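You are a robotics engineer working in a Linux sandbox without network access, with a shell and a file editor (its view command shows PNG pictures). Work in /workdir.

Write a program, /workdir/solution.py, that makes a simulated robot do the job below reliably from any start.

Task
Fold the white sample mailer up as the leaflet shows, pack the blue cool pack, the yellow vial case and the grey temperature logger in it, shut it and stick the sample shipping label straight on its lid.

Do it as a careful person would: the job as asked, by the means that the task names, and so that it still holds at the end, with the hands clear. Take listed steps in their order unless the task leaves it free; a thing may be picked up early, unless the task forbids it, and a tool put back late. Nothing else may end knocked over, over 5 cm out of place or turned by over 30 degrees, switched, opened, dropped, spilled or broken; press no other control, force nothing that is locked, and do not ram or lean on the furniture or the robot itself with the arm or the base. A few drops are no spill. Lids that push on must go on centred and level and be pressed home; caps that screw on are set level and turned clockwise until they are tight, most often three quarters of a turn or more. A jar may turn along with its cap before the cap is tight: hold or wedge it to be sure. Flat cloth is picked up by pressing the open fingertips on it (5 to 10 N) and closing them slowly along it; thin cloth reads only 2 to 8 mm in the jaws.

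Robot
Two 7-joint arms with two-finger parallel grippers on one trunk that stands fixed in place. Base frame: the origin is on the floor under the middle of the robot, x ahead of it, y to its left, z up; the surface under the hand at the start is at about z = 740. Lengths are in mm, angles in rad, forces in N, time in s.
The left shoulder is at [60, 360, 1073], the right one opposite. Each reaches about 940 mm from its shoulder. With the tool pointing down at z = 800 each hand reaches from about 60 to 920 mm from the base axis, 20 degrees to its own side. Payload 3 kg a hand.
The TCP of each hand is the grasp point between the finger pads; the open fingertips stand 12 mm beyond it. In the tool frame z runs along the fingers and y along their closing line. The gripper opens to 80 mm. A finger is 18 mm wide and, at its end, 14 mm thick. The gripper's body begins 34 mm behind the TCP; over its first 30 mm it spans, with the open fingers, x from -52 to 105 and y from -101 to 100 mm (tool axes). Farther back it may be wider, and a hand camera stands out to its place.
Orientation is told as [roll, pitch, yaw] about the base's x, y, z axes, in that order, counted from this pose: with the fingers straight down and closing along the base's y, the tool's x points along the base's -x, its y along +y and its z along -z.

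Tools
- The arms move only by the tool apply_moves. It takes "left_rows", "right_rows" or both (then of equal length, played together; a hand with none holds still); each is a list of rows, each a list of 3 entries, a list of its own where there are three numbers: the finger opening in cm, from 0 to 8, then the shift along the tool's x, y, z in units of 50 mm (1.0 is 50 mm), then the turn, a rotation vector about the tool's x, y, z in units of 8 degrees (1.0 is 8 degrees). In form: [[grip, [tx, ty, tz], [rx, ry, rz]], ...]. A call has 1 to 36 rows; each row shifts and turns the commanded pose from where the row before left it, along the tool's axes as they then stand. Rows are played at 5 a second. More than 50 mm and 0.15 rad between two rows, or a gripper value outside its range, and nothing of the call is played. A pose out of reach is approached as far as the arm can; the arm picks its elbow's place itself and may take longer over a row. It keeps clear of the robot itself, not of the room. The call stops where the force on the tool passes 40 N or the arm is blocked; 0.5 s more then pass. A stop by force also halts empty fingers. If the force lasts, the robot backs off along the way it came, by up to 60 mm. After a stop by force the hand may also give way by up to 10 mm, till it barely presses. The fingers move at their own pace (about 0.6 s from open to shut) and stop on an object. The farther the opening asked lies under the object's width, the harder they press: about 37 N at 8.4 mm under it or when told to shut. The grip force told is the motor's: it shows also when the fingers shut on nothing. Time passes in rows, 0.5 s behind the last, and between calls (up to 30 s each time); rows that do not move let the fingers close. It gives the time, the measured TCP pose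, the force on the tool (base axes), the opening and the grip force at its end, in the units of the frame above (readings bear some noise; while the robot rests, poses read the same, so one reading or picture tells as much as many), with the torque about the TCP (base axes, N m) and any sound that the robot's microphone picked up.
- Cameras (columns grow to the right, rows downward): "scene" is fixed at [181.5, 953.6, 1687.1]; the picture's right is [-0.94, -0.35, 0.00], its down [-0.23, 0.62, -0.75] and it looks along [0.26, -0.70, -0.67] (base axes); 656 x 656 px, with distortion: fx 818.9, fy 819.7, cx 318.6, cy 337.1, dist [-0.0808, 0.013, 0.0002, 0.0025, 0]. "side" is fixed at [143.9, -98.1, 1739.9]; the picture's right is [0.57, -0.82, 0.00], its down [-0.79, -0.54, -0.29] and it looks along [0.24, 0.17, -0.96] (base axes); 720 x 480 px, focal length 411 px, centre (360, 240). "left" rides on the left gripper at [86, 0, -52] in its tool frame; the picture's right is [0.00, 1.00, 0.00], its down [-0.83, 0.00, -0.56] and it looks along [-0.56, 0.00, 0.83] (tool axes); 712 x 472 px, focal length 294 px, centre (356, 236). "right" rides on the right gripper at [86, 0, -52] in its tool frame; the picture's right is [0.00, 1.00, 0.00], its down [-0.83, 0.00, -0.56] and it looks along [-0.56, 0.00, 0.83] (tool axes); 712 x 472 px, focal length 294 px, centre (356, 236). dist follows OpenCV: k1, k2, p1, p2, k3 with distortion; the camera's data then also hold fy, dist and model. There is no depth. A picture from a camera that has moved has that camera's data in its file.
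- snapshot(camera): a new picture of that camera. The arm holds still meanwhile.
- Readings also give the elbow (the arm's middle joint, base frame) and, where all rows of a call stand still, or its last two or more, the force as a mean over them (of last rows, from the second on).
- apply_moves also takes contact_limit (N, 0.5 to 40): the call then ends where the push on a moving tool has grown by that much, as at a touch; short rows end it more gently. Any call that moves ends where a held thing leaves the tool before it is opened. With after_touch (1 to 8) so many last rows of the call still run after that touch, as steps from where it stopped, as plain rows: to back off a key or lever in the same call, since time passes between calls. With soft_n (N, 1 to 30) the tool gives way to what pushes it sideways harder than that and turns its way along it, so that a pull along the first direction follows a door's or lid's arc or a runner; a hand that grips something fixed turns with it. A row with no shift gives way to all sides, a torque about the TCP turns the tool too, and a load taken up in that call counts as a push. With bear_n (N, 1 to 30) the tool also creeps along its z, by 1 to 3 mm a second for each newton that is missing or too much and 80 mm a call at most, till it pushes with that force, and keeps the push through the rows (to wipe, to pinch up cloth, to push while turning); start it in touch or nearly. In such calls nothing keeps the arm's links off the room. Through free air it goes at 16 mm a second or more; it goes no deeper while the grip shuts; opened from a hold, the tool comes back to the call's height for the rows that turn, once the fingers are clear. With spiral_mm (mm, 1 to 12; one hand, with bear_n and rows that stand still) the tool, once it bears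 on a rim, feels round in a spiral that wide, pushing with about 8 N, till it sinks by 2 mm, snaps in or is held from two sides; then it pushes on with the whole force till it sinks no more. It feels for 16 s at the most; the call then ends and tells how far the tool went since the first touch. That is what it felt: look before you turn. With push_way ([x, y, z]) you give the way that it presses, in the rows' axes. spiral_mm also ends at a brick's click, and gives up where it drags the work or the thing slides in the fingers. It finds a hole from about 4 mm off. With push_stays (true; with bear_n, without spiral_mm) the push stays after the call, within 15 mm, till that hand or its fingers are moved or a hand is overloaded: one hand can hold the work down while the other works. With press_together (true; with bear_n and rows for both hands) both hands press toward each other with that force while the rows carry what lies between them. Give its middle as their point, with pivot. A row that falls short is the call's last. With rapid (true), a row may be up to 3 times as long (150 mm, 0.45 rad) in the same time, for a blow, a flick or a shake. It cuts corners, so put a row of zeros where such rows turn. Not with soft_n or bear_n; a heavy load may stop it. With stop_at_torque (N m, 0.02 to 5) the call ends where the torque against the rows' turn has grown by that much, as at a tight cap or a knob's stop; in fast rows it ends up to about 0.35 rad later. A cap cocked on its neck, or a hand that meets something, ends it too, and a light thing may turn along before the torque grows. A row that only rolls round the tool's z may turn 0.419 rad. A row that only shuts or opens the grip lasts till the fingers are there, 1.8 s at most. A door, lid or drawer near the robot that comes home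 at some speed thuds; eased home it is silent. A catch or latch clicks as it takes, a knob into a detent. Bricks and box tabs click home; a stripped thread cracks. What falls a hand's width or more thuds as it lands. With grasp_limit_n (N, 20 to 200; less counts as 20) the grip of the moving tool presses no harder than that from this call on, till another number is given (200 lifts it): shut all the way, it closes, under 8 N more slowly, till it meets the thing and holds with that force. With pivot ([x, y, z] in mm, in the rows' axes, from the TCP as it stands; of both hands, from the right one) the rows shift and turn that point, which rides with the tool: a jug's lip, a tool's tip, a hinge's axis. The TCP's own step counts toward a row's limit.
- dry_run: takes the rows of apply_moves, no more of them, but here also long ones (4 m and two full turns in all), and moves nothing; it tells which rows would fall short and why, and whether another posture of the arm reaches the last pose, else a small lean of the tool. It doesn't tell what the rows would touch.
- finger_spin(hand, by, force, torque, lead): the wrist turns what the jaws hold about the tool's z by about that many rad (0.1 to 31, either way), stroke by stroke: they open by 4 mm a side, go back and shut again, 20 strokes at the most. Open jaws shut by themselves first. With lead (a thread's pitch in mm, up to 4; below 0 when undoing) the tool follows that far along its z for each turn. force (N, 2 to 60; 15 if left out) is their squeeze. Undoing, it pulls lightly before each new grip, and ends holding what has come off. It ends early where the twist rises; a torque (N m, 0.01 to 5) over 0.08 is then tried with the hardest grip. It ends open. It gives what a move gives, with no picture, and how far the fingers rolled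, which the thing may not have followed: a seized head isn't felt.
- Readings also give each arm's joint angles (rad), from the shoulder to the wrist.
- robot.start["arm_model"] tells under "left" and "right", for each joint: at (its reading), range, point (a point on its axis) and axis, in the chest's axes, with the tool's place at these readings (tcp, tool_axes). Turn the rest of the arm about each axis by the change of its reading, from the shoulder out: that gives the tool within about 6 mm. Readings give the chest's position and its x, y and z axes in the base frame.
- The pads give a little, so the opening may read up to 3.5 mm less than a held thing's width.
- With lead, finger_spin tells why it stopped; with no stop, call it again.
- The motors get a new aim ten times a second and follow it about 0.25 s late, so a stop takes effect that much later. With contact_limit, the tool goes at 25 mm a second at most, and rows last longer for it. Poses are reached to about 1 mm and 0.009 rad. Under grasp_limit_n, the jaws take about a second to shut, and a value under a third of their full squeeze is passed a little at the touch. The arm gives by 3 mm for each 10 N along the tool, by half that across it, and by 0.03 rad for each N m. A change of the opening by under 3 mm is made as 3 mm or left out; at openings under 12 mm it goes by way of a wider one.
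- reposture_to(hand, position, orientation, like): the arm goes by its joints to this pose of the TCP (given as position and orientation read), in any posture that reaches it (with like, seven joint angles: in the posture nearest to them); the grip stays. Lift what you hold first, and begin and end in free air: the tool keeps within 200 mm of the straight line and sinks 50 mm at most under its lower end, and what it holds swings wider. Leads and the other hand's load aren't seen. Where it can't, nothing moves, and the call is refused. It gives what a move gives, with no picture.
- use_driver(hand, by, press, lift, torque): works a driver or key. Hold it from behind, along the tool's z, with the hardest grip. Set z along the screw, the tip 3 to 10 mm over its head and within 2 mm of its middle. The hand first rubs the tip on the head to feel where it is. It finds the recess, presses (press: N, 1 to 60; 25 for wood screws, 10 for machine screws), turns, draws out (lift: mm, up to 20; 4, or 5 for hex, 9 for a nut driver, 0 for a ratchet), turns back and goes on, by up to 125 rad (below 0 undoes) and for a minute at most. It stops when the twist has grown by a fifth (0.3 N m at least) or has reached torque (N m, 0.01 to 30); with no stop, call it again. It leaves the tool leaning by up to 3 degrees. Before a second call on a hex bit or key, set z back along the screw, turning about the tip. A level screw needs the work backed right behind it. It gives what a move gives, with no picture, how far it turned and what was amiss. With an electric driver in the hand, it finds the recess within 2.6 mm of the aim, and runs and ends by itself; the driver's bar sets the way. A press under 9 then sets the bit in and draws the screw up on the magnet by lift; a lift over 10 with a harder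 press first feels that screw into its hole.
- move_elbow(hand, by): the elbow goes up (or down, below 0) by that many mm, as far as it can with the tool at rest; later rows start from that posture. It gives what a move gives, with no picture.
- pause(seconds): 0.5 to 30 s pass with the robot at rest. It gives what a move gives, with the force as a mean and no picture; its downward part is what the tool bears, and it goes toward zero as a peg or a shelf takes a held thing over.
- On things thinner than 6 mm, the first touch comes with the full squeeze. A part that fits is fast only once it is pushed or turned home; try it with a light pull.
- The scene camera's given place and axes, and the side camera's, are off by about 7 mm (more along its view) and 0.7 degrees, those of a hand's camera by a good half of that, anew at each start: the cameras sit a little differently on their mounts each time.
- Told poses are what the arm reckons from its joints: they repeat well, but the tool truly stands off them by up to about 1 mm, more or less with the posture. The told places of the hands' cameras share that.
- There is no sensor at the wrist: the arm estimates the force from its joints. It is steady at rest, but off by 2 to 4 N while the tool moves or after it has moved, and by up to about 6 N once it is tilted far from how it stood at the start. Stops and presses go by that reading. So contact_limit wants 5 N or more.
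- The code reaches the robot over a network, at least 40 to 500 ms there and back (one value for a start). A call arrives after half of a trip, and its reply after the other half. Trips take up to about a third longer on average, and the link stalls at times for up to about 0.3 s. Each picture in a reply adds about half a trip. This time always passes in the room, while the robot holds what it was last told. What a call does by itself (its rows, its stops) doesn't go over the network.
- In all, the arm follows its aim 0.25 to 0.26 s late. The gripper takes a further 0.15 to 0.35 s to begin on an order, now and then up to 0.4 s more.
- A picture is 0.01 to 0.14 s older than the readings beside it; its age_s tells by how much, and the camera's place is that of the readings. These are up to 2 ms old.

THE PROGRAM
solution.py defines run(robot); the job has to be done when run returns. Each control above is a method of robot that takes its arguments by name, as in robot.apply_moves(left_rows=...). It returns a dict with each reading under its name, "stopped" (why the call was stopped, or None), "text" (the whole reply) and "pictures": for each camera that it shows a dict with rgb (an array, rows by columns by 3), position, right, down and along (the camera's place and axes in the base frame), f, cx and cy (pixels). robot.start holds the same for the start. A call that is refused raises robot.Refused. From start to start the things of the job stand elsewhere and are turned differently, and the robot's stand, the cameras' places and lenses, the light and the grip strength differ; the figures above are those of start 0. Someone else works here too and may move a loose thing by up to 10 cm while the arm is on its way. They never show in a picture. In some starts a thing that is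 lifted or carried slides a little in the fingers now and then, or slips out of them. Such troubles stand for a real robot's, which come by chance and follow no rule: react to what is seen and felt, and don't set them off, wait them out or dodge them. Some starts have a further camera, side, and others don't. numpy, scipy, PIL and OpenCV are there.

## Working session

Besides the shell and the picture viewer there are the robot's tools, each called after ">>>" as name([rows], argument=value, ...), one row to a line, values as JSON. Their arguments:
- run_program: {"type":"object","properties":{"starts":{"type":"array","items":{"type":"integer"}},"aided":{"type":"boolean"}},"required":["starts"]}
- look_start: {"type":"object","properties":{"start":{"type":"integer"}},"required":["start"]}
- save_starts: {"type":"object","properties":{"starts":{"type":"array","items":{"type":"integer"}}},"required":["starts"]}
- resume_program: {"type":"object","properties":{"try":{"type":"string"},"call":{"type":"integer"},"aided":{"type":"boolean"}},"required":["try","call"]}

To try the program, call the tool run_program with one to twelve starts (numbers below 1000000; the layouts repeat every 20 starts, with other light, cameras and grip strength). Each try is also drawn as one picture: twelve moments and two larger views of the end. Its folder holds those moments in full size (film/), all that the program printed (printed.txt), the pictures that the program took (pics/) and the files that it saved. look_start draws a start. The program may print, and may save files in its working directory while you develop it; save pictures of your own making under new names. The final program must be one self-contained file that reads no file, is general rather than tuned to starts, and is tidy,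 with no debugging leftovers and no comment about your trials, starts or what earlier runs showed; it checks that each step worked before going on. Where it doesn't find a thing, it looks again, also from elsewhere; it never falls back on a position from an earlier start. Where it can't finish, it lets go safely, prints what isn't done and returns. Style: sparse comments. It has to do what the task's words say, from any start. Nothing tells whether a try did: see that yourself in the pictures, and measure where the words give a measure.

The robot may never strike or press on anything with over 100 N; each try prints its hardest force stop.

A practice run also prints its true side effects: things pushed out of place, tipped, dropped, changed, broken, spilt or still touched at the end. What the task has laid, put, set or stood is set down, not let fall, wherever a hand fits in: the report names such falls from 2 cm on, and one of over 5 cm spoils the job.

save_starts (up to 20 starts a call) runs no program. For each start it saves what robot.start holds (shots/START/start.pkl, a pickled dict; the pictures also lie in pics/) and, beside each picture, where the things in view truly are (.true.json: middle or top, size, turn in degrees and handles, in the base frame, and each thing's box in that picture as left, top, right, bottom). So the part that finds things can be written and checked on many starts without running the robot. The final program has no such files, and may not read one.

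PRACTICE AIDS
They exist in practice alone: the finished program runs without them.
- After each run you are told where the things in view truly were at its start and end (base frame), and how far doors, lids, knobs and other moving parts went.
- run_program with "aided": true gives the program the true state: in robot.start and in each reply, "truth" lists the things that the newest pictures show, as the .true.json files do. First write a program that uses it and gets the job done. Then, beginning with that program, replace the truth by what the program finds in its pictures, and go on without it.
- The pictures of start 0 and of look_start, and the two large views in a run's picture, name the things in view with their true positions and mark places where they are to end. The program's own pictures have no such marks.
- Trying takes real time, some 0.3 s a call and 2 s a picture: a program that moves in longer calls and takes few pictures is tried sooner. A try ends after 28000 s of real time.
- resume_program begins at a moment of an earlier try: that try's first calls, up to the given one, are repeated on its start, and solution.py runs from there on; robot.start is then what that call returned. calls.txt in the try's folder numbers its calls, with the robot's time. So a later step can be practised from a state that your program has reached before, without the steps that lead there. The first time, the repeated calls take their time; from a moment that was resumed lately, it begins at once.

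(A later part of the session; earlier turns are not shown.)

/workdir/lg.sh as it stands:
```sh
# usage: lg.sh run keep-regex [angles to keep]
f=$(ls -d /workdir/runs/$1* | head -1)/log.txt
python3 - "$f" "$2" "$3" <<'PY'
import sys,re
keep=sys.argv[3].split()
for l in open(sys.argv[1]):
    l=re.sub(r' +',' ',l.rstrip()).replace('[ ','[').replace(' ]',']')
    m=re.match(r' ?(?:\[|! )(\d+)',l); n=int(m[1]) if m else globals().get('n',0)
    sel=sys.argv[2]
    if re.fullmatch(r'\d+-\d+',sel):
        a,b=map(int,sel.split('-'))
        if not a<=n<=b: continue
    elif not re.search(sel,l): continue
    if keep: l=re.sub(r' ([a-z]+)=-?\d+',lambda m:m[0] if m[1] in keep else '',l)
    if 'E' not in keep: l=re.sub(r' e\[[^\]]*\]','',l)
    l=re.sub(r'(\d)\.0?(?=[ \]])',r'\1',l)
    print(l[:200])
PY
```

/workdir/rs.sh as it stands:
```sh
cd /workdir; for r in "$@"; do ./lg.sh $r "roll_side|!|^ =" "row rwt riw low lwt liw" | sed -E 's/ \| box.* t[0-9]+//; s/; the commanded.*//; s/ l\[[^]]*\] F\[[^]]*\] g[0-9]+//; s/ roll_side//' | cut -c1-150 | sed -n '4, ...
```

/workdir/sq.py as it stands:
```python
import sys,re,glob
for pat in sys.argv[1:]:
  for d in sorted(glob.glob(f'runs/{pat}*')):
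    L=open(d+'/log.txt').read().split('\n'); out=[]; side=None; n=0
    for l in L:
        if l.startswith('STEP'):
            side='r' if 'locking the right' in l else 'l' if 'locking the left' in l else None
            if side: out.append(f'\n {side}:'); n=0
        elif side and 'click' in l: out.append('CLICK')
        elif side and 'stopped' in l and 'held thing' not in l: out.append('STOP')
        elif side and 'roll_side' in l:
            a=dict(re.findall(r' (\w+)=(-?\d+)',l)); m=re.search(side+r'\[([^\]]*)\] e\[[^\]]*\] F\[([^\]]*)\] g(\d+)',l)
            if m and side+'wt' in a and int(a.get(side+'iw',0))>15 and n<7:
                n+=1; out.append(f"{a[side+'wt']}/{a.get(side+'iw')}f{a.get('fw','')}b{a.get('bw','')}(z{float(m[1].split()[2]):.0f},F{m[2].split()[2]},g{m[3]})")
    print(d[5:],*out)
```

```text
truly, parts that move: white sample mailer right front ear turns from 90 (shut) to 0 (open) degrees: -0 at the start, -0 to 144.6 on the way, 89.5 at the end; white sample mailer right inner wall turns from 90 (shut) to 0 (open) degrees: 0 at the start, 0 to 110.4 on the way, 90.5 at the end; white sample mailer left front ear turns from 90 (shut) to 0 (open) degrees: -0 at the start, -0.4 to 144.2 on the way, 89.5 at the end; white sample mailer right wall top turns from 90 (shut) to 0 (open) degrees: 0 at the start, -0.2 to 99.5 on the way, 88.8 at the end; white sample mailer left inner wall turns from 90 (shut) to 0 (open) degrees: 0 at the start, 0 to 109.9 on the way, 88.8 at the end; white sample mailer right outer wall turns from 90 (shut) to 0 (open) degrees: -0 at the start, -0 to 90.4 on the way, 89.5 at the end; white sample mailer left wall top turns from 90 (shut) to 0 (open) degrees: 0 at the start, 0 to 98.8 on the way, 90.5 at the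 end; white sample mailer left outer wall turns from 90 (shut) to 0 (open) degrees: -0 at the start, -0 to 90.4 on the way, 89.5 at the end
DONE

start 164: the program ran to its end; ended at 1118 s after 541 calls; force stops 0; side effects: none; picture: runs/105_start164/film.png
truly, at the start (base frame, mm): white sample mailer middle [574.0, 123.0, 741.0], turned -81.0 degrees; blue cool pack middle [521.0, 375.0, 748.0], turned -79.0 degrees; white sample mailer inside top [578.0, 123.0, 743.0], turned -81.0 degrees; yellow vial case middle [675.0, 420.0, 749.0], turned -104.0 degrees; grey temperature logger middle [626.0, -238.0, 748.0], turned 97.0 degrees; sample shipping label middle [699.0, -197.0, 815.0], turned -102.0 degrees; label feeder middle [741.0, -205.0, 777.0], turned -102.0 degrees; white sample mailer right inner wall middle [603.0, -62.0, 741.0], turned to 0.0 degrees (shut 90.0, open 0.0); white sample mailer right wall top middle [598.0, -30.0, 741.0], turned to 0.0 degrees (shut 90.0, open 0.0); white sample mailer right outer wall middle [593.0, 2.0, 741.0], turned to -0.0 degrees (shut 90.0, open 0.0); white sample mailer left inner wall middle [544.0, 307.0, 741.0], turned to -0.0 degrees (shut 90.0, open 0.0); white sample mailer right front ear middle [509.0, -4.0, 741.0], turned to -0.0 degrees (shut 90.0, open 0.0); white sample mailer left wall top middle [549.0, 275.0, 741.0], turned to -0.0 degrees (shut 90.0, open 0.0); white sample mailer left front ear middle [472.0, 223.0, 741.0], turned to -0.0 degrees (shut 90.0, open 0.0); white sample mailer right back ear middle [675.0, 23.0, 741.0], turned to 0.0 degrees (shut 90.0, open 0.0); white sample mailer left outer wall middle [554.0, 244.0, 741.0], turned to -0.0 degrees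 (shut 90.0, open 0.0)
truly, at the end (base frame, mm): white sample mailer middle [555.0, 176.0, 741.0], turned -88.0 degrees; blue cool pack middle [555.0, 222.0, 751.0], turned 1.0 degrees; white sample mailer inside top [559.0, 176.0, 743.0], turned -88.0 degrees; yellow vial case middle [554.0, 129.0, 752.0], turned 3.0 degrees; grey temperature logger middle [550.0, 174.0, 751.0], turned 2.0 degrees; sample shipping label middle [551.0, 157.0, 799.0], turned -88.0 degrees; white sample mailer left wall top middle [552.0, 266.0, 800.0], turned to 90.2 degrees (shut 90.0, open 0.0); white sample mailer right wall top middle [558.0, 86.0, 800.0], turned to 89.1 degrees (shut 90.0, open 0.0); white sample mailer left lid wing middle [553.0, 255.0, 776.0], turned to 99.6 degrees (shut 90.0, open 0.0); white sample mailer left outer wall middle [552.0, 270.0, 771.0], turned to 89.5 degrees (shut 90.0, open 0.0); white sample mailer left front ear middle [520.0, 265.0, 769.0], turned to 89.5 degrees (shut 90.0, open 0.0); white sample mailer right lid wing middle [559.0, 96.0, 776.0], turned to 95.0 degrees (shut 90.0, open 0.0); white sample mailer left inner wall middle [552.0, 263.0, 771.0], turned to 89.1 degrees (shut 90.0, open 0.0); white sample mailer right outer wall middle [559.0, 83.0, 771.0], turned to 89.5 degrees (shut 90.0, open 0.0); white sample mailer right front ear middle [527.0, 85.0, 769.0], turned to 89.5 degrees (shut 90.0, open 0.0); white sample mailer right inner wall middle [558.0, 90.0, 771.0], turned to 90.2 degrees (shut 90.0, open 0.0)
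truly, parts that move: white sample mailer right inner wall turns from 90 (shut) to 0 (open) degrees: 0 at the start, 0 to 109.7 on the way, 90.2 at the end; white sample mailer right wall top turns from 90 (shut) to 0 (open) degrees: 0 at the start, -0.2 to 98.7 on the way, 89.1 at the end; white sample mailer right outer wall turns from 90 (shut) to 0 (open) degrees: -0 at the start, -0 to 90.4 on the way, 89.5 at the end; white sample mailer left inner wall turns from 90 (shut) to 0 (open) degrees: -0 at the start, -0 to 108.5 on the way, 89.1 at the end; white sample mailer right front ear turns from 90 (shut) to 0 (open) degrees: -0 at the start, -0 to 145.7 on the way, 89.5 at the end; white sample mailer left wall top turns from 90 (shut) to 0 (open) degrees: -0 at the start, -0 to 98.9 on the way, 90.2 at the end; white sample mailer left front ear turns from 90 (shut) to 0 (open) degrees: -0 at the start, -0 to 146.1 on the way, 89.5 at the end; white sample mailer right back ear turns from 90 (shut) to 0 (open) degrees: 0 at the start, -2.1 to 145 on the way, 89.5 at the end
DONE

start 165: the program ran to its end; ended at 1265 s after 531 calls; force stops 0; side effects: none; picture: runs/105_start165/film.png
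truly, at the start (base frame, mm): white sample mailer middle [409.0, -113.0, 741.0], turned -84.0 degrees; blue cool pack middle [373.0, 233.0, 748.0], turned -92.0 degrees; white sample mailer inside top [413.0, -113.0, 743.0], turned -84.0 degrees; yellow vial case middle [599.0, 146.0, 749.0], turned 143.0 degrees; grey temperature logger middle [414.0, -431.0, 748.0], turned 45.0 degrees; sample shipping label middle [504.0, -383.0, 815.0], turned -67.0 degrees; label feeder middle [544.0, -367.0, 777.0], turned -67.0 degrees; white sample mailer right inner wall middle [429.0, -299.0, 741.0], turned to 0.0 degrees (shut 90.0, open 0.0); white sample mailer right wall top middle [425.0, -267.0, 741.0], turned to 0.0 degrees (shut 90.0, open 0.0); white sample mailer right outer wall middle [422.0, -235.0, 741.0], turned to -0.0 degrees (shut 90.0, open 0.0); white sample mailer right front ear middle [337.0, -236.0, 741.0], turned to -0.0 degrees (shut 90.0, open 0.0); white sample mailer right back ear middle [505.0, -218.0, 741.0], turned to 0.0 degrees (shut 90.0, open 0.0); white sample mailer left wall top middle [392.0, 41.0, 741.0], turned to 0.0 degrees (shut 90.0, open 0.0); white sample mailer left inner wall middle [388.0, 72.0, 741.0], turned to 0.0 degrees (shut 90.0, open 0.0); white sample mailer left outer wall middle [395.0, 9.0, 741.0], turned to -0.0 degrees (shut 90.0, open 0.0); white sample mailer left back ear middle [480.0, 10.0, 741.0], turned to 0.0 degrees (shut 90.0, open 0.0)
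truly, at the end (base frame, mm): white sample mailer middle [551.0, 89.0, 741.0], turned -90.0 degrees; blue cool pack middle [554.0, 133.0, 751.0], turned -3.0 degrees; white sample mailer inside top [555.0, 89.0, 743.0], turned -90.0 degrees; yellow vial case middle [550.0, 42.0, 752.0], turned -180.0 degrees; grey temperature logger middle [549.0, 87.0, 751.0], turned 0.0 degrees; sample shipping label middle [548.0, 68.0, 799.0], turned -91.0 degrees; white sample mailer left wall top middle [551.0, 179.0, 799.0], turned to 90.5 degrees (shut 90.0, open 0.0); white sample mailer right wall top middle [550.0, -1.0, 800.0], turned to 89.6 degrees (shut 90.0, open 0.0); white sample mailer left lid wing middle [552.0, 167.0, 776.0], turned to 100.0 degrees (shut 90.0, open 0.0); white sample mailer left outer wall middle [551.0, 182.0, 771.0], turned to 89.5 degrees (shut 90.0, open 0.0); white sample mailer right lid wing middle [551.0, 9.0, 776.0], turned to 95.5 degrees (shut 90.0, open 0.0); white sample mailer left front ear middle [519.0, 179.0, 769.0], turned to 89.5 degrees (shut 90.0, open 0.0); white sample mailer left inner wall middle [551.0, 175.0, 771.0], turned to 88.8 degrees (shut 90.0, open 0.0); white sample mailer right outer wall middle [550.0, -5.0, 771.0], turned to 89.5 degrees (shut 90.0, open 0.0); white sample mailer right front ear middle [518.0, -1.0, 769.0], turned to 89.5 degrees (shut 90.0, open 0.0); white sample mailer right inner wall middle [550.0, 2.0, 771.0], turned to 89.7 degrees (shut 90.0, open 0.0)
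truly, parts that move: white sample mailer right inner wall turns from 90 (shut) to 0 (open) degrees: 0 at the start, 0 to 110.1 on the way, 89.7 at the end; white sample mailer right wall top turns from 90 (shut) to 0 (open) degrees: 0 at the start, -0.2 to 98.4 on the way, 89.6 at the end; white sample mailer right outer wall turns from 90 (shut) to 0 (open) degrees: -0 at the start, -0 to 90.4 on the way, 89.5 at the end; white sample mailer right front ear turns from 90 (shut) to 0 (open) degrees: -0 at the start, -0 to 145.7 on the way, 89.5 at the end; white sample mailer right back ear turns from 90 (shut) to 0 (open) degrees: 0 at the start, -1.4 to 143.9 on the way, 89.5 at the end; white sample mailer left wall top turns from 90 (shut) to 0 (open) degrees: 0 at the start, 0 to 98.6 on the way, 90.5 at the end; white sample mailer left inner wall turns from 90 (shut) to 0 (open) degrees: 0 at the start, 0 to 108.6 on the way, 88.8 at the end; white sample mailer left outer wall turns from 90 (shut) to 0 (open) degrees: -0 at the start, -0 to 90.4 on the way, 89.5 at the end
DONE

start 167: the program ran to its end; ended at 1235 s after 558 calls; force stops 0; side effects: none; picture: runs/105_start167/film.png
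truly, at the start (base frame, mm): white sample mailer middle [423.0, -65.0, 741.0], turned -65.0 degrees; blue cool pack middle [331.0, 261.0, 748.0], turned 144.0 degrees; white sample mailer inside top [427.0, -63.0, 743.0], turned -65.0 degrees; yellow vial case middle [623.0, 226.0, 749.0], turned -119.0 degrees; grey temperature logger middle [459.0, -360.0, 748.0], turned 135.0 degrees; sample shipping label middle [585.0, -297.0, 815.0], turned -121.0 degrees; label feeder middle [622.0, -319.0, 777.0], turned -121.0 degrees; white sample mailer right inner wall middle [503.0, -233.0, 741.0], turned to 0.0 degrees (shut 90.0, open 0.0); white sample mailer right wall top middle [490.0, -205.0, 741.0], turned to 0.0 degrees (shut 90.0, open 0.0); white sample mailer right outer wall middle [476.0, -175.0, 741.0], turned to -0.0 degrees (shut 90.0, open 0.0); white sample mailer right back ear middle [549.0, -132.0, 741.0], turned to 0.0 degrees (shut 90.0, open 0.0); white sample mailer right front ear middle [397.0, -205.0, 741.0], turned to -0.0 degrees (shut 90.0, open 0.0); white sample mailer left lid wing middle [533.0, 102.0, 741.0], turned to 0.0 degrees (shut 90.0, open 0.0); white sample mailer left back ear middle [450.0, 75.0, 741.0], turned to 0.0 degrees (shut 90.0, open 0.0); white sample mailer right lid wing middle [622.0, -85.0, 741.0], turned to 0.0 degrees (shut 90.0, open 0.0); white sample mailer lid middle [576.0, 8.0, 741.0], turned to -0.0 degrees (shut 90.0, open 0.0)
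truly, at the end (base frame, mm): white sample mailer middle [485.0, 69.0, 741.0], turned -90.0 degrees; blue cool pack middle [481.0, 113.0, 751.0], turned 178.0 degrees; white sample mailer inside top [489.0, 69.0, 743.0], turned -90.0 degrees; yellow vial case middle [482.0, 22.0, 752.0], turned 0.0 degrees; grey temperature logger middle [483.0, 67.0, 751.0], turned 180.0 degrees; sample shipping label middle [480.0, 50.0, 799.0], turned -90.0 degrees; white sample mailer left wall top middle [485.0, 160.0, 800.0], turned to 89.5 degrees (shut 90.0, open 0.0); white sample mailer right wall top middle [484.0, -21.0, 800.0], turned to 90.2 degrees (shut 90.0, open 0.0); white sample mailer left lid wing middle [486.0, 148.0, 776.0], turned to 99.5 degrees (shut 90.0, open 0.0); white sample mailer left outer wall middle [485.0, 163.0, 771.0], turned to 89.5 degrees (shut 90.0, open 0.0); white sample mailer right lid wing middle [485.0, -11.0, 776.0], turned to 95.0 degrees (shut 90.0, open 0.0); white sample mailer left front ear middle [453.0, 160.0, 769.0], turned to 89.5 degrees (shut 90.0, open 0.0); white sample mailer left inner wall middle [485.0, 156.0, 771.0], turned to 89.8 degrees (shut 90.0, open 0.0); white sample mailer right outer wall middle [484.0, -24.0, 771.0], turned to 89.5 degrees (shut 90.0, open 0.0); white sample mailer right front ear middle [452.0, -20.0, 769.0], turned to 89.5 degrees (shut 90.0, open 0.0); white sample mailer right inner wall middle [484.0, -17.0, 771.0], turned to 89.1 degrees (shut 90.0, open 0.0)
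truly, parts that move: white sample mailer right inner wall turns from 90 (shut) to 0 (open) degrees: 0 at the start, 0 to 110.5 on the way, 89.1 at the end; white sample mailer right wall top turns from 90 (shut) to 0 (open) degrees: 0 at the start, -0.2 to 98.6 on the way, 90.2 at the end; white sample mailer right outer wall turns from 90 (shut) to 0 (open) degrees: -0 at the start, -0 to 90.4 on the way, 89.5 at the end; white sample mailer right back ear turns from 90 (shut) to 0 (open) degrees: 0 at the start, -1.7 to 144.7 on the way, 89.5 at the end; white sample mailer right front ear turns from 90 (shut) to 0 (open) degrees: -0 at the start, -0 to 145.9 on the way, 89.5 at the end; white sample mailer left lid wing turns from 90 (shut) to 0 (open) degrees: 0 at the start, 0 to 172 on the way, 99.5 at the end; white sample mailer left back ear turns from 90 (shut) to 0 (open) degrees: 0 at the start, -1.7 to 144.5 on the way, 89.5 at the end; white sample mailer right lid wing turns from 90 (shut) to 0 (open) degrees: 0 at the start, -1.5 to 159.7 on the way, 95 at the end
DONE

start 174: the program ran to its end; ended at 1252 s after 553 calls; force stops 2, the hardest at 40 N; side effects: none; picture: runs/105_start174/film.png
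truly, at the start (base frame, mm): white sample mailer middle [459.0, -130.0, 741.0], turned -94.0 degrees; blue cool pack middle [487.0, 257.0, 748.0], turned 22.0 degrees; white sample mailer inside top [462.0, -130.0, 743.0], turned -94.0 degrees; yellow vial case middle [668.0, 120.0, 749.0], turned 42.0 degrees; grey temperature logger middle [394.0, -423.0, 748.0], turned 53.0 degrees; sample shipping label middle [601.0, -366.0, 815.0], turned -66.0 degrees; white sample mailer left wall top middle [470.0, 25.0, 741.0], turned to 0.0 degrees (shut 90.0, open 0.0); white sample mailer left inner wall middle [472.0, 56.0, 741.0], turned to 0.0 degrees (shut 90.0, open 0.0); white sample mailer left outer wall middle [467.0, -8.0, 741.0], turned to -0.0 degrees (shut 90.0, open 0.0); white sample mailer left back ear middle [551.0, -21.0, 741.0], turned to 0.0 degrees (shut 90.0, open 0.0); white sample mailer left front ear middle [383.0, -9.0, 741.0], turned to -0.0 degrees (shut 90.0, open 0.0); white sample mailer right wall top middle [447.0, -284.0, 741.0], turned to 0.0 degrees (shut 90.0, open 0.0); white sample mailer right inner wall middle [445.0, -316.0, 741.0], turned to 0.0 degrees (shut 90.0, open 0.0); white sample mailer right outer wall middle [450.0, -252.0, 741.0], turned to -0.0 degrees (shut 90.0, open 0.0); white sample mailer right back ear middle [534.0, -250.0, 741.0], turned to 0.0 degrees (shut 90.0, open 0.0); white sample mailer right front ear middle [366.0, -238.0, 741.0], turned to -0.0 degrees (shut 90.0, open 0.0)
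truly, at the end (base frame, mm): white sample mailer middle [527.0, 36.0, 741.0], turned -89.0 degrees; blue cool pack middle [530.0, 81.0, 751.0], turned 0.0 degrees; white sample mailer inside top [531.0, 36.0, 743.0], turned -89.0 degrees; yellow vial case middle [526.0, -10.0, 752.0], turned 1.0 degrees; sample shipping label middle [525.0, 17.0, 799.0], turned -89.0 degrees; white sample mailer left wall top middle [526.0, 126.0, 799.0], turned to 90.7 degrees (shut 90.0, open 0.0); white sample mailer right wall top middle [529.0, -55.0, 799.0], turned to 91.8 degrees (shut 90.0, open 0.0); white sample mailer left lid wing middle [527.0, 114.0, 776.0], turned to 100.5 degrees (shut 90.0, open 0.0); white sample mailer right lid wing middle [529.0, -45.0, 776.0], turned to 94.6 degrees (shut 90.0, open 0.0); white sample mailer left outer wall middle [526.0, 129.0, 771.0], turned to 89.5 degrees (shut 90.0, open 0.0); white sample mailer right outer wall middle [529.0, -58.0, 771.0], turned to 89.5 degrees (shut 90.0, open 0.0); white sample mailer left front ear middle [494.0, 125.0, 769.0], turned to 89.5 degrees (shut 90.0, open 0.0); white sample mailer left inner wall middle [526.0, 122.0, 771.0], turned to 88.6 degrees (shut 90.0, open 0.0); white sample mailer right front ear middle [497.0, -55.0, 769.0], turned to 89.5 degrees (shut 90.0, open 0.0); white sample mailer right inner wall middle [529.0, -51.0, 771.0], turned to 87.5 degrees (shut 90.0, open 0.0); white sample mailer left back ear middle [557.0, 126.0, 769.0], turned to 89.5 degrees (shut 90.0, open 0.0)
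truly, parts that move: white sample mailer left wall top turns from 90 (shut) to 0 (open) degrees: 0 at the start, 0 to 99 on the way, 90.7 at the end; white sample mailer left inner wall turns from 90 (shut) to 0 (open) degrees: 0 at the start, 0 to 108.8 on the way, 88.6 at the end; white sample mailer left outer wall turns from 90 (shut) to 0 (open) degrees: -0 at the start, -0 to 90.4 on the way, 89.5 at the end; white sample mailer left back ear turns from 90 (shut) to 0 (open) degrees: 0 at the start, -1.8 to 143.6 on the way, 89.5 at the end; white sample mailer left front ear turns from 90 (shut) to 0 (open) degrees: -0 at the start, -0.6 to 147.2 on the way, 89.5 at the end; white sample mailer right wall top turns from 90 (shut) to 0 (open) degrees: 0 at the start, -0.2 to 99.3 on the way, 91.8 at the end; white sample mailer right inner wall turns from 90 (shut) to 0 (open) degrees: 0 at the start, 0 to 110.7 on the way, 87.5 at the end; white sample mailer right outer wall turns from 90 (shut) to 0 (open) degrees: -0 at the start, -0 to 90.4 on the way, 89.5 at the end
DONE
```

```bash
cd /workdir; python3 sq.py 105 | cut -c1-250; ./lg.sh 105_start152 "roll_side|__init__|tighten|draw|!|^ =" "row rwt riw fw bw rfe rbe" | sed -E 's/; the commanded.*//; s/ roll_side//' | awk '/draw/{f=1} f' | cut -c1-210 | head -34
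```

```text
105_start123 
 r: 98/44fb(z46,F3,g80) 98/45fb(z45,F1,g32) 98/52fb(z30,F1,g36) 82/84fb(z33,F0,g19) 85/76fb(z32,F0,g24) 72/109fb(z34,F-2,g9) 74/107fb(z34,F17,g9) CLICK 
 l: 99/41f90b(z46,F1,g80) 98/42f90b(z46,F0,g32) 98/50f90b(z30,F1,g36) 87/76f90b(z33,F0,g21) 95/65f90b(z32,F0,g24) 70/110f90b(z34,F0,g9) CLICK 80/101f90b(z33,F15,g9)
105_start126 
 r: 100/39fb(z46,F2,g80) 99/41fb(z46,F1,g32) 99/48fb(z31,F1,g36) 98/61fb(z32,F-1,g24) 70/110fb(z35,F1,g9) 70/110fb(z35,F20,g9) 71/109fb(z30,F23,g9) CLICK 
 l: 99/42f90b(z48,F4,g80) 98/45f90b(z46,F3,g32) 98/52f90b(z32,F2,g36) 98/62f90b(z33,F0,g24) 98/62f90b(z32,F1,g25) 70/110f90b(z35,F2,g9) CLICK 80/100f90b(z34,F19,g9)
105_start131 
 r: 99/40fb(z46,F3,g80) 98/41fb(z45,F2,g32) 99/48fb(z31,F1,g37) 98/62fb(z32,F1,g24) 71/109fb(z34,F1,g9) 72/108fb(z33,F18,g9) CLICK 80/101fb(z31,F28,g9) 
 l: 99/42f90b(z46,F2,g80) 98/44f90b(z46,F1,g32) 98/51f90b(z31,F1,g36) 98/62f90b(z32,F0,g24) 98/62f90b(z32,F-1,g24) 71/109f90b(z35,F0,g9) 73/107f90b(z35,F21,g9) CLICK
105_start146 
 r: 100/40fb(z47,F2,g80) 99/42fb(z46,F2,g32) 99/50fb(z31,F2,g36) 98/62fb(z32,F0,g24) 98/62fb(z32,F0,g24) 70/110fb(z35,F3,g9) 70/110fb(z35,F22,g9) CLICK 
 l: 98/40f90b(z47,F2,g80) 98/42f90b(z47,F1,g32) 98/50f90b(z32,F2,g36) 98/62f90b(z33,F0,g24) 98/62f90b(z33,F3,g24) 71/109f90b(z35,F4,g9) CLICK 81/100f90b(z34,F20,g10)
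105_start149 
 r: 98/40fb(z47,F4,g80) 98/42fb(z46,F2,g32) 98/50fb(z31,F3,g36) 99/60fb(z33,F0,g25) 98/61fb(z33,F2,g24) 75/105fb(z35,F2,g9) CLICK 80/100fb(z34,F20,g9) 
 l: 98/41f90b(z48,F2,g80) 98/43f90b(z47,F3,g32) 98/50f90b(z32,F3,g36) 98/62f90b(z33,F0,g24) 71/109f90b(z36,F2,g9) CLICK 81/100f90b(z35,F20,g10) 81/100f90b(z32,F26,g9)
105_start152 
 r: 69/76fb(z46,F2,g80) 64/81fb(z46,F1,g32) 65/85fb(z31,F0,g36) 66/97fb(z33,F0,g24) 66/114fb(z34,F-2,g9) 66/113fb(z32,F10,g9) 67/113fb(z32,F24,g9) STOP STOP STOP
105_start158 
 r: 99/41fb(z46,F2,g80) 98/43fb(z46,F0,g32) 98/49fb(z31,F1,g36) 98/63fb(z33,F-2,g24) 98/63fb(z33,F0,g24) 73/107fb(z34,F1,g9) 74/106fb(z34,F19,g9) CLICK 
 l: 99/42f90b(z46,F2,g80) 98/42f90b(z46,F-1,g32) 98/50f90b(z31,F3,g36) 98/62f90b(z32,F-1,g24) 98/63f90b(z32,F-2,g24) 70/111f90b(z35,F2,g9) 78/102f90b(z34,F19,g9) CLICK
105_start159 
 r: 98/40fb(z47,F0,g80) 98/42fb(z46,F1,g32) 98/50fb(z31,F0,g36) 92/71fb(z33,F1,g22) 93/68fb(z32,F1,g24) 76/104fb(z34,F-1,g9) CLICK 81/100fb(z33,F16,g9) 
 l: 98/43f90b(z46,F3,g80) 98/44f90b(z46,F0,g32) 98/51f90b(z31,F1,g36) 89/72f90b(z33,F-1,g24) 92/71f90b(z32,F0,g24) 70/110f90b(z34,F-3,g9) CLICK 81/100f90b(z33,F17,g9)
105_start164 
 r: 99/39fb(z47,F4,g80) 98/42fb(z46,F1,g33) 98/49fb(z32,F1,g37) 98/62fb(z32,F-1,g24) 70/110fb(z35,F-1,g9) 70/110fb(z35,F16,g9) 71/109fb(z32,F22,g9) CLICK 
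 l: 99/42f90b(z46,F3,g80) 98/42f90b(z46,F2,g32) 98/50f90b(z31,F3,g36) 98/60f90b(z32,F0,g25) 72/108f90b(z35,F3,g9) CLICK 80/100f90b(z34,F18,g10) 80/100f90b(z30,F22,g9)
105_start165 
 r: 98/42fb(z46,F4,g80) 98/44fb(z44,F2,g32) 98/51fb(z30,F2,g36) 98/63fb(z31,F0,g25) 70/110fb(z33,F0,g9) 71/110fb(z32,F16,g9) CLICK 80/101fb(z31,F26,g9) 
 l: 99/41f90b(z46,F3,g80) 98/41f90b(z47,F4,g32) 98/49f90b(z32,F2,g36) 98/62f90b(z32,F2,g24) 98/62f90b(z32,F1,g24) 72/109f90b(z34,F1,g9) 77/104f90b(z34,F17,g9) CLICK
105_start167 
 r: 99/40fb(z47,F5,g80) 98/42fb(z46,F2,g31) 98/49fb(z31,F3,g36) 98/61fb(z33,F1,g24) 70/110fb(z34,F0,g9) 70/110fb(z34,F20,g9) CLICK 80/100fb(z31,F24,g9) 
 l: 98/41f90b(z47,F3,g80) 98/42f90b(z46,F1,g32) 98/50f90b(z31,F1,g36) 98/60f90b(z33,F-1,g24) 98/61f90b(z33,F1,g24) 70/110f90b(z35,F0,g9) CLICK 80/100f90b(z34,F20,g9)
105_start174 
 r: 99/43fb(z45,F3,g80) 99/44fb(z45,F3,g32) 99/51fb(z30,F2,g36) 98/63fb(z31,F2,g24) 70/111fb(z33,F0,g9) 70/110fb(z32,F16,g9) 70/110fb(z29,F24,g9) STOP CLICK 
 l: 99/43f90b(z46,F2,g80) 98/43f90b(z46,F0,g32) 98/50f90b(z31,F3,g36) 96/66f90b(z32,F0,g23) 95/66f90b(z32,F1,g23) 71/109f90b(z34,F4,g9) CLICK 80/100f90b(z34,F17,g9)
[242 draw:1169] l[-92.7 0.7 66.8] F[-2 -3 15] g57 | box [-0.9 0.7 1] y0.5 t0 bw=84 fw=83
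[243:1213] l[-92.4 0.9 66.8] F[-1 -2 15] g57 r[254 -7.9 140.6] F[2 1 1] g15 | box [-0.9 0.7 1] y0.5 t0 bw=84 fw=84 riw=1
[244:1215] l[-92.3 0.9 66.8] F[-1 -3 16] g57 r[233.4 -8.2 49] F[2 -1 -1] g15 | box [-0.9 0.7 1] y0.5 t0 bw=84 fw=84 riw=1 rwt=1
[245:1216] l[-92.2 1 66.8] F[-1 -2 14] g57 r[116.7 -8 123.4] F[2 1 -1] g14 | box [-0.9 0.7 2] y0.5 t0 rfe=88 riw=5 row=84 rwt=6
[246:1217] l[-92.2 1 66.8] F[-1 -2 14] g57 r[150.8 -7.9 123.1] F[0 3 -1] g80 | box [-0.9 0.7 2] y0.5 t0 rfe=88 riw=5 row=84 rwt=5
[247 draw:1169] l[-92.3 -0 64.2] F[-1 1 12] g44 | box [-0.9 0.7 2] y0.5 t0 bw=92 riw=5 row=84 rwt=5
[249:1220] l[-92.3 0.3 64] F[0 2 14] g44 r[104.8 -7.9 46] F[-2 0 2] g80 | box [-0.9 0.7 1] y0.5 t0 rbe=90 rfe=90 riw=76 row=90 rwt=69
[250:1222] l[-91.8 0.2 64] F[0 2 14] g44 r[81.7 -7.7 45.6] F[1 1 1] g32 | box [0.1 0.7 1] y0.5 t0 rbe=89 rfe=89 riw=81 row=87 rwt=64
[251:1223] l[-91.9 0.2 64] F[1 2 14] g44 r[78.8 -7.5 31] F[0 0 0] g36 | box [0.1 0.7 1] y0.5 t0 rbe=89 rfe=89 riw=85 row=87 rwt=65
[252:1225] l[-92.1 0.2 63.9] F[0 2 13] g44 r[84.2 -7.2 32.6] F[-3 0 0] g24 | box [-0.9 0.7 1] y0.5 t0 rbe=90 rfe=89 riw=97 row=89 rwt=66
[253:1225] l[-91.3 -0.3 63.9] F[0 1 13] g44 r[90 -8.3 34] F[-5 0 -2] g9 | box [0.1 -0.3 3] y0.5 t1 rbe=90 rfe=90 riw=114 row=90 rwt=66
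[254:1225] l[-90.8 -0.4 63.8] F[1 2 14] g44 r[90.7 -8.1 31.6] F[-1 -1 10] g9 | box [0.1 -0.3 1] y0.5 t0 rbe=90 rfe=90 riw=113 row=90 rwt=66
[255:1225] l[-90.9 -0.5 63.8] F[1 3 13] g44 r[90.6 -8.1 31.5] F[3 -5 24] g9 | box [0.1 -0.3 1] y0.5 t0 rbe=90 rfe=90 riw=113 row=90 rwt=67
[256:1225] l[-91 -0.4 63.8] F[0 1 14] g44 r[90.6 -7.7 30.9] F[5 -7 29] g9 | box [0.1 -0.3 1] y0.5 t0 rbe=90 rfe=90 riw=113 row=90 rwt=67
 ! 257 stopped in row 3 (right hand): the force on the tool passed its limit at 40 N
[257:1225] l[-91.6 0.5 64.8] F[-1 0 7] g44 r[90.7 -7 29.3] F[-1 0 1] g9 | box [0.1 0.7 2] y-0.5 t0 rbe=90 rfe=90 riw=112 row=90 rwt=68
[259:1225] l[-91.5 1.6 63.6] F[-1 -2 14] g44 r[84.1 -8.5 31.6] F[1 1 2] g24 | box [0.1 0.7 1] y-0.5 t0 rbe=90 rfe=90 riw=102 row=89 rwt=60
[260:1225] l[-91.5 2 63.6] F[-2 1 14] g44 r[89.4 -8 33.3] F[-3 2 -1] g9 | box [-0.9 0.7 2] y-0.5 t0 rbe=90 rfe=90 riw=118 row=90 rwt=62
[261:1225] l[-90.9 1.6 63.5] F[-1 2 13] g44 r[89.6 -8.1 31.6] F[1 -2 12] g9 | box [0.1 0.7 1] y-0.5 t0 rbe=90 rfe=90 riw=118 row=90 rwt=62
[262:1225] l[-90.9 1.5 63.5] F[-2 3 13] g44 r[89.6 -8.1 31.5] F[5 -6 26] g9 | box [0.1 0.7 1] y-0.5 t0 rbe=90 rfe=90 riw=117 row=90 rwt=62
[263:1225] l[-90.9 1.4 63.5] F[-2 3 13] g44 r[89.9 -7.6 29.9] F[6 -8 31] g9 | box [0.1 0.7 1] y-0.5 t0 rbe=90 rfe=90 riw=116 row=90 rwt=64
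[264:1225] l[-90.9 1.4 63.5] F[-2 3 13] g44 r[89.8 -7.4 29.3] F[5 -8 35] g9 | box [0.1 0.7 1] y-0.5 t0 rbe=90 rfe=90 riw=114 row=90 rwt=66
[265:1225] l[-90.9 1.4 63.4] F[-2 1 14] g44 r[85.1 -8 32.1] F[-1 1 -1] g24 | box [-0.9 0.7 1] y-0.5 t0 rbe=90 rfe=90 riw=99 row=89 rwt=65
[266:1225] l[-90.6 1.4 63.5] F[0 1 14] g44 r[89.3 -8.2 33.4] F[-4 1 -1] g9 | box [0.1 0.7 2] y-0.5 t1 rbe=90 rfe=90 riw=116 row=90 rwt=63
[267:1225] l[-89.9 1.6 63.7] F[1 2 13] g44 r[89.8 -8.2 31.5] F[2 -4 13] g9 | box [0.1 0.7 1] y-0.5 t0 rbe=90 rfe=90 riw=116 row=90 rwt=64
[268:1225] l[-90 1.6 63.6] F[1 3 15] g44 r[89.7 -8.2 31.5] F[6 -8 26] g9 | box [0.1 0.7 1] y-0.5 t0 rbe=90 rfe=90 riw=116 row=90 rwt=64
[269:1225] l[-90 1.6 63.7] F[0 1 14] g44 r[89.9 -7.8 30.7] F[6 -6 30] g9 | box [0.1 0.7 1] y-0.5 t0 rbe=90 rfe=90 riw=114 row=90 rwt=65
[270:1225] l[-90.1 1.6 63.7] F[0 2 13] g44 r[89.9 -7.4 29.3] F[6 -7 34] g9 | box [0.1 0.7 1] y-0.5 t0 rbe=90 rfe=90 riw=113 row=90 rwt=67
[271:1229] l[-90.1 1.7 63.6] F[0 0 15] g44 r[91.4 -7.8 31.4] F[-1 0 1] g30 | box [0.1 0.7 2] y-0.5 t0 rbe=90 rfe=90 riw=103 row=89 rwt=65
[272:1230] l[-90.2 1.7 63.7] F[-1 1 14] g44 r[90.4 -7.6 28.4] F[3 -8 23] g30 | box [0.1 0.7 1] y-0.5 t0 rbe=90 rfe=90 riw=93 row=89 rwt=75
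[273:1231] l[-89.7 1.6 63.5] F[-2 0 14] g43 r[280.5 -19.6 222.3] F[-1 0 -1] g80 | box [0.1 0.7 1] y-0.5 t0 bw=92 fw=91
 = 0.75 [480 182 -89.8] err [-2 1] -0.2 rw:78/52 rt:-1/41 ri:89/70
[283:1206] r[279.8 -20.6 222.1] F[0 0 -1] g80 | box [-2 1 1] y-0.2 t0 rwt=41
[284 __init__:1159] l[-116.4 -1.1 90.6] F[-1 1 1] g80 | box [-2 1 1] y-0.2 t0 bw=78 fw=78
```

```bash
cd /workdir; (for s in 123 126 131 146 149 158 159 164 165 167 174; do bash sum.sh 105_start$s; done; for s in 140 141 142 143 151 153 156; do bash sum.sh 104_start$s; done) | sed -E 's/; the commanded pose.*//; s/\|[0-9]+: *[-0-9, ]*//g; s/\(1 is at the shoulder\)//' | grep -v "^ *$" | cut -c1-200
```

```text
== runs/105_start123
 |-1:SURVEY 450.7 [574.6 -62. -71.6] start [543.7 0. -90.] home [543.7 65. -90.]  
   ! 139 right hand OOR: row 4 (row 4: joint 6, 7 at its end ; short by 18.0 mm and 0.0 rad)
  76,72,88,86 
  DONE fly.r6
== runs/105_start126
 |-1:SURVEY 401.9 [579.5 -151.9 -80.1] start [495. 0. -90.] home [495. 5. -90.]  
   ! 54 stopped in row 2 (right hand): the force on the tool changed by as much as was asked
  packing the cool pack: the load slipped out of the fingers
   ! 370 stopped in row 7 (right hand): the force on the tool changed by as much as was asked
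  packing the logger: stopped in row 7 (right hand): the force on the tool changed by as much as was asked
   ! 400 stopped in row 4 (right hand): the force on the tool changed by as much as was asked
  DONE fly.r1
== runs/105_start131
 |-1:SURVEY 351.0 [460.5 -38.7 265.6] start [444. 0. -90.] home [509. 25. -90.]  
  DONE fly.r6
== runs/105_start146
 |-1:SURVEY 401.8 [579.3 -151.9 -80.] start [494.8 0. -90.] home [494.8 5. -90.]  
  DONE fly.r1
== runs/105_start149
 |-1:SURVEY 401.7 [518.2 -64. 246.5] start [494.8 0. -90.] home [529.8 50. -90.]  
   ! 53 stopped in row 13 (right hand): force at 40 N
   fit reach 14 worth 0.24 [498.7 -1.5 265.1]
   fit reach 154 worth 0.85 [501.5 -2.3 247.2]
    76 
   ! 169 right hand OOR: row 4 (row 4: joint 6, 7 at its end ; short by 8.0 mm and 0.0 rad)
  75,73,87,87 
  DONE fly.r1 fly.r7
== runs/105_start158
 |-1:SURVEY 400.8 [536. 31.3 -64.8] start [493.9 55. -90.] home [558.9 120. -90.]  
   ! 135 right hand OOR: row 4 (row 4: joint 6, 7 at its end ; short by 34.0 mm and 0.0 rad)
  76,73,88,86 
  packing the cool pack: the load slipped out of the fingers
  DONE lift_bac.r6 release.r6 fly.r7
== runs/105_start159
 |-1:SURVEY 350.6 [459.3 -78.9 246.9] start [443.7 0. -90.] home [493.7 5. -90.]  
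   ! 53 stopped in row 17 (right hand): force at 40 N
   fit reach 14 worth 0.27 [429.9 6.3 265.6]
   fit reach 154 worth 0.80 [447.5 -0.2 254.3]
   ! 70 stopped in row 9 (right hand): force at 40 N
   76 
  DONE fly.r6
== runs/105_start164
 |-1:SURVEY 400.6 [573.7 122.9 -80.8] start [493.6 115. -90.] home [558.6 180. -90.]  
   ! 270 right hand OOR: row 19 (row 19: the arm is stretched; short by 7.0 mm and 0.035 rad)
 29,87,88 
  DONE
== runs/105_start165
 |-1:SURVEY 302.0 [409.5 -113.1 -83.7] start [395. 0. -90.] home [555. 95. -90.]  
   refused 460 reposture_to it found no way there; nothing moved inspect_label lay_label
   refused 462 reposture_to it found no way there; nothing moved inspect_label lay_label
   refused 464 reposture_to it found no way there; nothing moved inspect_label lay_label
 89 
  DONE fly.r6
== runs/105_start167
 |-1:SURVEY 250.4 [423. -64.8 -64.7] start [343.4 40. -90.] home [488.4 75. -90.]  w0.64 
  DONE fly.r6 carry.l4
== runs/105_start174
 |-1:SURVEY 302.4 [459.1 -130.4 -94.1] start [395.4 0. -90.] home [525.4 45. -90.]  
   ! 243 stopped in row 4 (right hand): force at 40 N
 90,90,90,90,89 
   refused 482 reposture_to it found no way there; nothing moved inspect_label lay_label
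   refused 484 reposture_to it found no way there; nothing moved inspect_label lay_label
   refused 486 reposture_to it found no way there; nothing moved inspect_label lay_label
 90 
  DONE fly.r6
== runs/104_start140
 |-1:SURVEY 300.7 [464.1 90.9 158.1] start [393.8 40. -90.] home [538.8 170. -90.]  
  clearing the bench: the load slipped out of the fingers
  clearing the bench: the fingers missed the cool pack
   ! 199 right hand OOR: row 4 (row 4: joint 6, 7 at its end ; short by 35.0 mm and 0.017 rad)
  76,73,87,87 
  DONE fly.r6
== runs/104_start141
 |-1:SURVEY 451.1 [587.6 -76.4 -67.3] start [544.2 0. -90.] home [544.2 -15. -90.]  
  DONE
== runs/104_start142
 |-1:SURVEY 351.0 [469.7 37.1 252.3] start [444. 0. -90.] home [509. 30. -90.]  
   ! 280 stopped in row 3 (left hand): force at 40 N
 89,90,89,90,88 
  packing the logger: the fingers missed the logger
  DONE fly.r6 release.l6
== runs/104_start143
 |-1:SURVEY 451.3 [574.7 -62.2 -71.5] start [544.4 0. -90.] home [544.4 65. -90.]  
   ! 38 stopped in row 7 (left hand): the force on the tool changed by as much as was asked
  clearing the bench: stopped in row 7 (left hand): the force on the tool changed by as much as was asked
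   ! 164 right hand OOR: row 4 (row 4: joint 6, 7 at its end ; short by 8.0 mm and 0.0 rad)
  74,72,87,86 lfe:86/76 
  DONE fly.r6
== runs/104_start151
 |-1:SURVEY 350.4 [460.6 -40.1 -94.6] start [443.4 0. -90.] home [508.4 20. -90.]  
  DONE fly.r6 release.r6
== runs/104_start153
 |-1:SURVEY 351.4 [505. -27.8 240.2] start [444.4 0. -90.] home [534.4 60. -90.]  
   refused 463 reposture_to it found no way there; nothing moved inspect_label lay_label
   refused 465 reposture_to it found no way there; nothing moved inspect_label lay_label
   refused 467 reposture_to it found no way there; nothing moved inspect_label lay_label
 107 
  DONE fly.r6
== runs/104_start156
 |-1:SURVEY 401.1 [650.4 -53.4 124.8] start [494.1 0. -90.] home [494.1 -20. -90.]  
   ! 66 stopped in row 31 (right hand): force at 40 N
   fit reach 14 worth 0.17 [558.3 -15. 181.8]
   fit reach 154 worth 0.78 [510.4 0.2 138.]
     75 lfe:87/78 
   refused 519 reposture_to it found no way there; nothing moved inspect_label lay_label
   refused 521 reposture_to it found no way there; nothing moved inspect_label lay_label
   refused 522 reposture_to it found no way there; nothing moved inspect_label lay_label
 91 
  DONE
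```

```bash
cd /workdir; cat src/pack.py
```

```text
AHEAD = 14
SLOTS = {'cool pack': (-1, -16, 6), 'vial case': (1, 24, 2), 'logger': (0, 2, 0)}


class Grasp(NamedTuple):
    cost: float
    gap: float
    hand: str
    pose: tuple
    width: float


def backed(pose, by):
    return pose[0] - by * pose[1][:, 2], pose[1], pose[2]


def strain(hand, pose, place):
    """How far an arm is from being at ease in a pose that is told in a thing's frame."""
    x, y, _ = placed(backed(pose, 210)[0], place)
    distance, heading = np.hypot(x - 60, y + 360 * SIDE[hand]), place[2] + split(pose[1], hand)[3]
    return (max(0, distance - 700) + 4 * max(0, distance - 775, 335 - distance)
            + max(0, abs(wrap(heading - 180 - 30 * SIDE[hand])) - 60) + 0.2 * max(0, SIDE[hand] * y))


def grasps(name, place, blocks, plain):
    """The ways to take an item that keep clear of the blocks, best first; the plain ones suit packing."""
    length, width, _ = np.ptp(ITEMS[name].ranges, axis=1)
    ways = [(heading, 0, AHEAD, width) for heading in (0, 180)]
    if not plain:
        for lean in (0, 14, 25, -15, -30, -42):
            ways += [(heading, lean, ahead, width) for heading in (0, 180) for ahead in (AHEAD, 0)]
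            ways += [(heading, lean, 0, length) for heading in (90, 270) if length < 73]
    found = []
    for heading, lean, ahead, across in ways:
        pose = foot((ahead * cos(heading), ahead * sin(heading), 7 - abs(lean) / 10), tool(heading, lean, heading), min(80, across + 24))
        gap = min(hand_room(backed(pose, by), place, blocks) for by in (0, 45))
        cost = 6 * max(0, 20 - gap) + abs(lean) + 40 * (across > width)
        found += [Grasp(cost + strain(hand, pose, place), gap, hand, pose, across) for hand in HANDS if gap > 4]
    return sorted(found, key=lambda grasp: grasp.cost)


def descent(pose):
    return [raised(backed(pose, 100), 120), backed(pose, 100), pose]


def take(cell, name, grasp):
    """Looks at an item from close by and grips it."""
    hand, pose, before = grasp.hand, grasp.pose, cell.places.pop(name)
    cell.travel({hand: descent(pose)[0]}, 240)
    if not cell.reaches(hand, descent(pose)):
        cell.fly(hand, *descent(pose))
    cell.go({hand: gripping(descent(pose)[1], 80)})
    cell.sync(hand)
    worth, now = locate(ITEMS[name], before, [cell.snap(hand)], (15, 15), (-8, 0, 8), 5)
    if worth < 0.6 or np.hypot(now['x'] - before['x'], now['y'] - before['y']) > 12:
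        raise Trouble(f'the {name} is not where it was')
    cell.frame(*spot(now))
    cell.go({hand: backed(pose, 35)}, 120)
    cell.go({hand: pose}, 25, contact_limit=12)
    cell.go({hand: gripping(pose, 0)}, wait=4, grasp_limit_n=25)
    if abs(cell.opening(hand) + 1 - grasp.width) > 5:
        raise Trouble(f'the fingers missed the {name}')


def bring(cell, grasp, path, speed):
    cell.bring(grasp.hand, path, grasp.width - 8, speed)


def gets_at(cell, name, grasp, *onward):
    """Takes the other hand away and tells whether this one reaches the item; the work frame is then the item's."""
    other = OTHER[grasp.hand]
    cell.frame(*spot(cell.box)[:2], -90)
    cell.travel({other: at((SIDE[other] * 330, -40, 260), sided(other, -90), 80)}, 240)
    cell.frame(*spot(cell.places[name]))
    return cell.reaches(grasp.hand, [lifted(cell.pose(grasp.hand), 240), *descent(grasp.pose), *onward])


def around(cell, name):
    """What a hand that goes for an item has to keep clear of."""
    return fixtures(cell) + loose(cell, name) + [block(spot(cell.box), *ranges) for ranges in OPEN_BOX if cell.locked]


def suits(cell, name, place, area, margin, ease):
    """Whether an item at this place is out of the way, and can later be taken for packing."""
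    others = fixtures(cell) + loose(cell, name) + [block(cell.home, *STANDING)]
    return room(placed(cloud(ITEMS[name].ranges), place), area) > margin and any(
        grasp.gap > margin and strain(grasp.hand, grasp.pose, place) < ease for grasp in grasps(name, place, others, True))


def set_aside(cell, name, area):
    """Moves an item to the nearest spot that suits it."""
    x, y, yaw = spot(cell.places[name])
    blocks, shape = around(cell, name), cloud(ITEMS[name].ranges)
    spots = [(a, b, yaw) for a in np.arange(cell.edge + 65, cell.edge + 400, 20) for b in np.arange(-480, 521, 20)]
    spots.sort(key=lambda p: np.hypot(p[0] - x, p[1] - y) + 2 * max(0, abs(p[1]) - 420))
    good = (p for p in spots if room(placed(shape, p), blocks) > 24 and suits(cell, name, p, area, 20, 40))
    for goal in islice(good, 12):
        for grasp in grasps(name, (x, y, yaw), blocks, False)[:8]:
            cell.frame(x, y, yaw)
            there = moved(grasp.pose, *cell.local((*goal[:2], TABLE)))
            if hand_room(grasp.pose, goal, blocks) < 10 or strain(grasp.hand, grasp.pose, goal) > 150:
                continue
            if not gets_at(cell, name, grasp, raised(there, 80), there):
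                continue
            between = [(x + (goal[0] - x) * t, y + (goal[1] - y) * t, yaw) for t in span(0, 1, 0.1)]
            low = all(min(hand_room(raised(grasp.pose, 26), p, blocks), room(placed(shape + 26 * Z, p), blocks)) > 4 for p in between)
            take(cell, name, grasp)
            there, lift = moved(grasp.pose, *cell.local((*goal[:2], TABLE))), 28 if low else 85
            bring(cell, grasp, [raised(grasp.pose, lift), raised(there, lift), raised(there, 8)], 100)
            cell.places[name] = dict(x=goal[0], y=goal[1], yaw=cell.yaw)
            cell.attempt({grasp.hand: gripping(there, 0)}, 20, contact_limit=12)
            cell.go({grasp.hand: gripping(cell.pose(grasp.hand), grasp.pose[2])}, wait=3)
            cell.go({grasp.hand: [backed(there, 45), raised(backed(there, 45), 170)]})
            return
    raise GiveUp(f'there is no way to move the {name}')


def in_the_way(cell):
    area = work_area(cell)
    return [name for name, place in cell.places.items() if not suits(cell, name, spot(place), area, 7, 80)]


def clear_bench(cell):
    def effort(name):
        return min((g.cost for g in grasps(name, spot(cell.places[name]), around(cell, name), False)), default=np.inf)

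    set_aside(cell, min(in_the_way(cell), key=effort), work_area(cell))


def packing_grasp(cell, name):
    """A grasp that suits packing; to get one the box is drawn away from an item beside it, or the item is moved."""
    for _ in range(3):
        for grasp in grasps(name, spot(cell.places[name]), around(cell, name), True):
            if gets_at(cell, name, grasp):
                return grasp
        item = vec(*spot(cell.places[name])[:2])
        away = spot(cell.box)[:2] - item
        if np.linalg.norm(away) < 205:
            cell.frame(*spot(cell.box))
            carry(cell, (*np.maximum(item + 220 * unit(away), (cell.start[0], -np.inf)), -90))
            cell.look()
        else:
            set_aside(cell, name, [block(spot(cell.box), *STANDING)])
    raise GiveUp(f'there is no way to grip the {name}')


def pack(cell, name):
    """Lays an item across the floor; those at the sides go in tilted, so that the hand clears the walls."""
    side, u, nudge = SLOTS[name]
    grasp = packing_grasp(cell, name)
    hand, width = grasp.hand, grasp.width + 1.5
    take(cell, name, grasp)
    bring(cell, grasp, [raised(grasp.pose, 86)], 80)
    cell.frame(*spot(cell.box))
    if side:
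        edge = vec(u, 0, 4.5)
        down = turned(at(edge + (side * width / 2, -AHEAD, 7), tool(-90), 0), edge, -side * Y, 19)
    else:
        down = at((u, -AHEAD, 22.5), tool(-90), 0)
    over = moved(down, -side * 10, -10, 92 - down[0][2] + TIP)
    (across, v, z), R, _ = cell.pose(hand)
    wide = np.sign(across) * max(abs(across), 265) if v > -40 else across
    bring(cell, grasp, [(vec(wide, v, z), R, 0), (vec(wide, -35, z), tool(-90), 0), (over[0] - 10 * Y, tool(-90), 0), over], 120)
    bring(cell, grasp, [moved(down, -side * 6, 0, 15)], 60)
    cell.attempt({hand: down}, 20, contact_limit=12)
    cell.go({hand: gripping(cell.pose(hand), width + 7)}, wait=3)
    if nudge:
        cell.go({hand: [gripping(cell.pose(hand), gap) for gap in span(width + 4, width - 2 * nudge, 3)]}, wait=2)
        cell.go({hand: gripping(cell.pose(hand), width + 7)}, wait=3)
    cell.go({hand: gripping(over, width + 7)}, 60)
    cell.go({hand: at((SIDE[hand] * 60, -70, 200), tool(-90), 80)})
```

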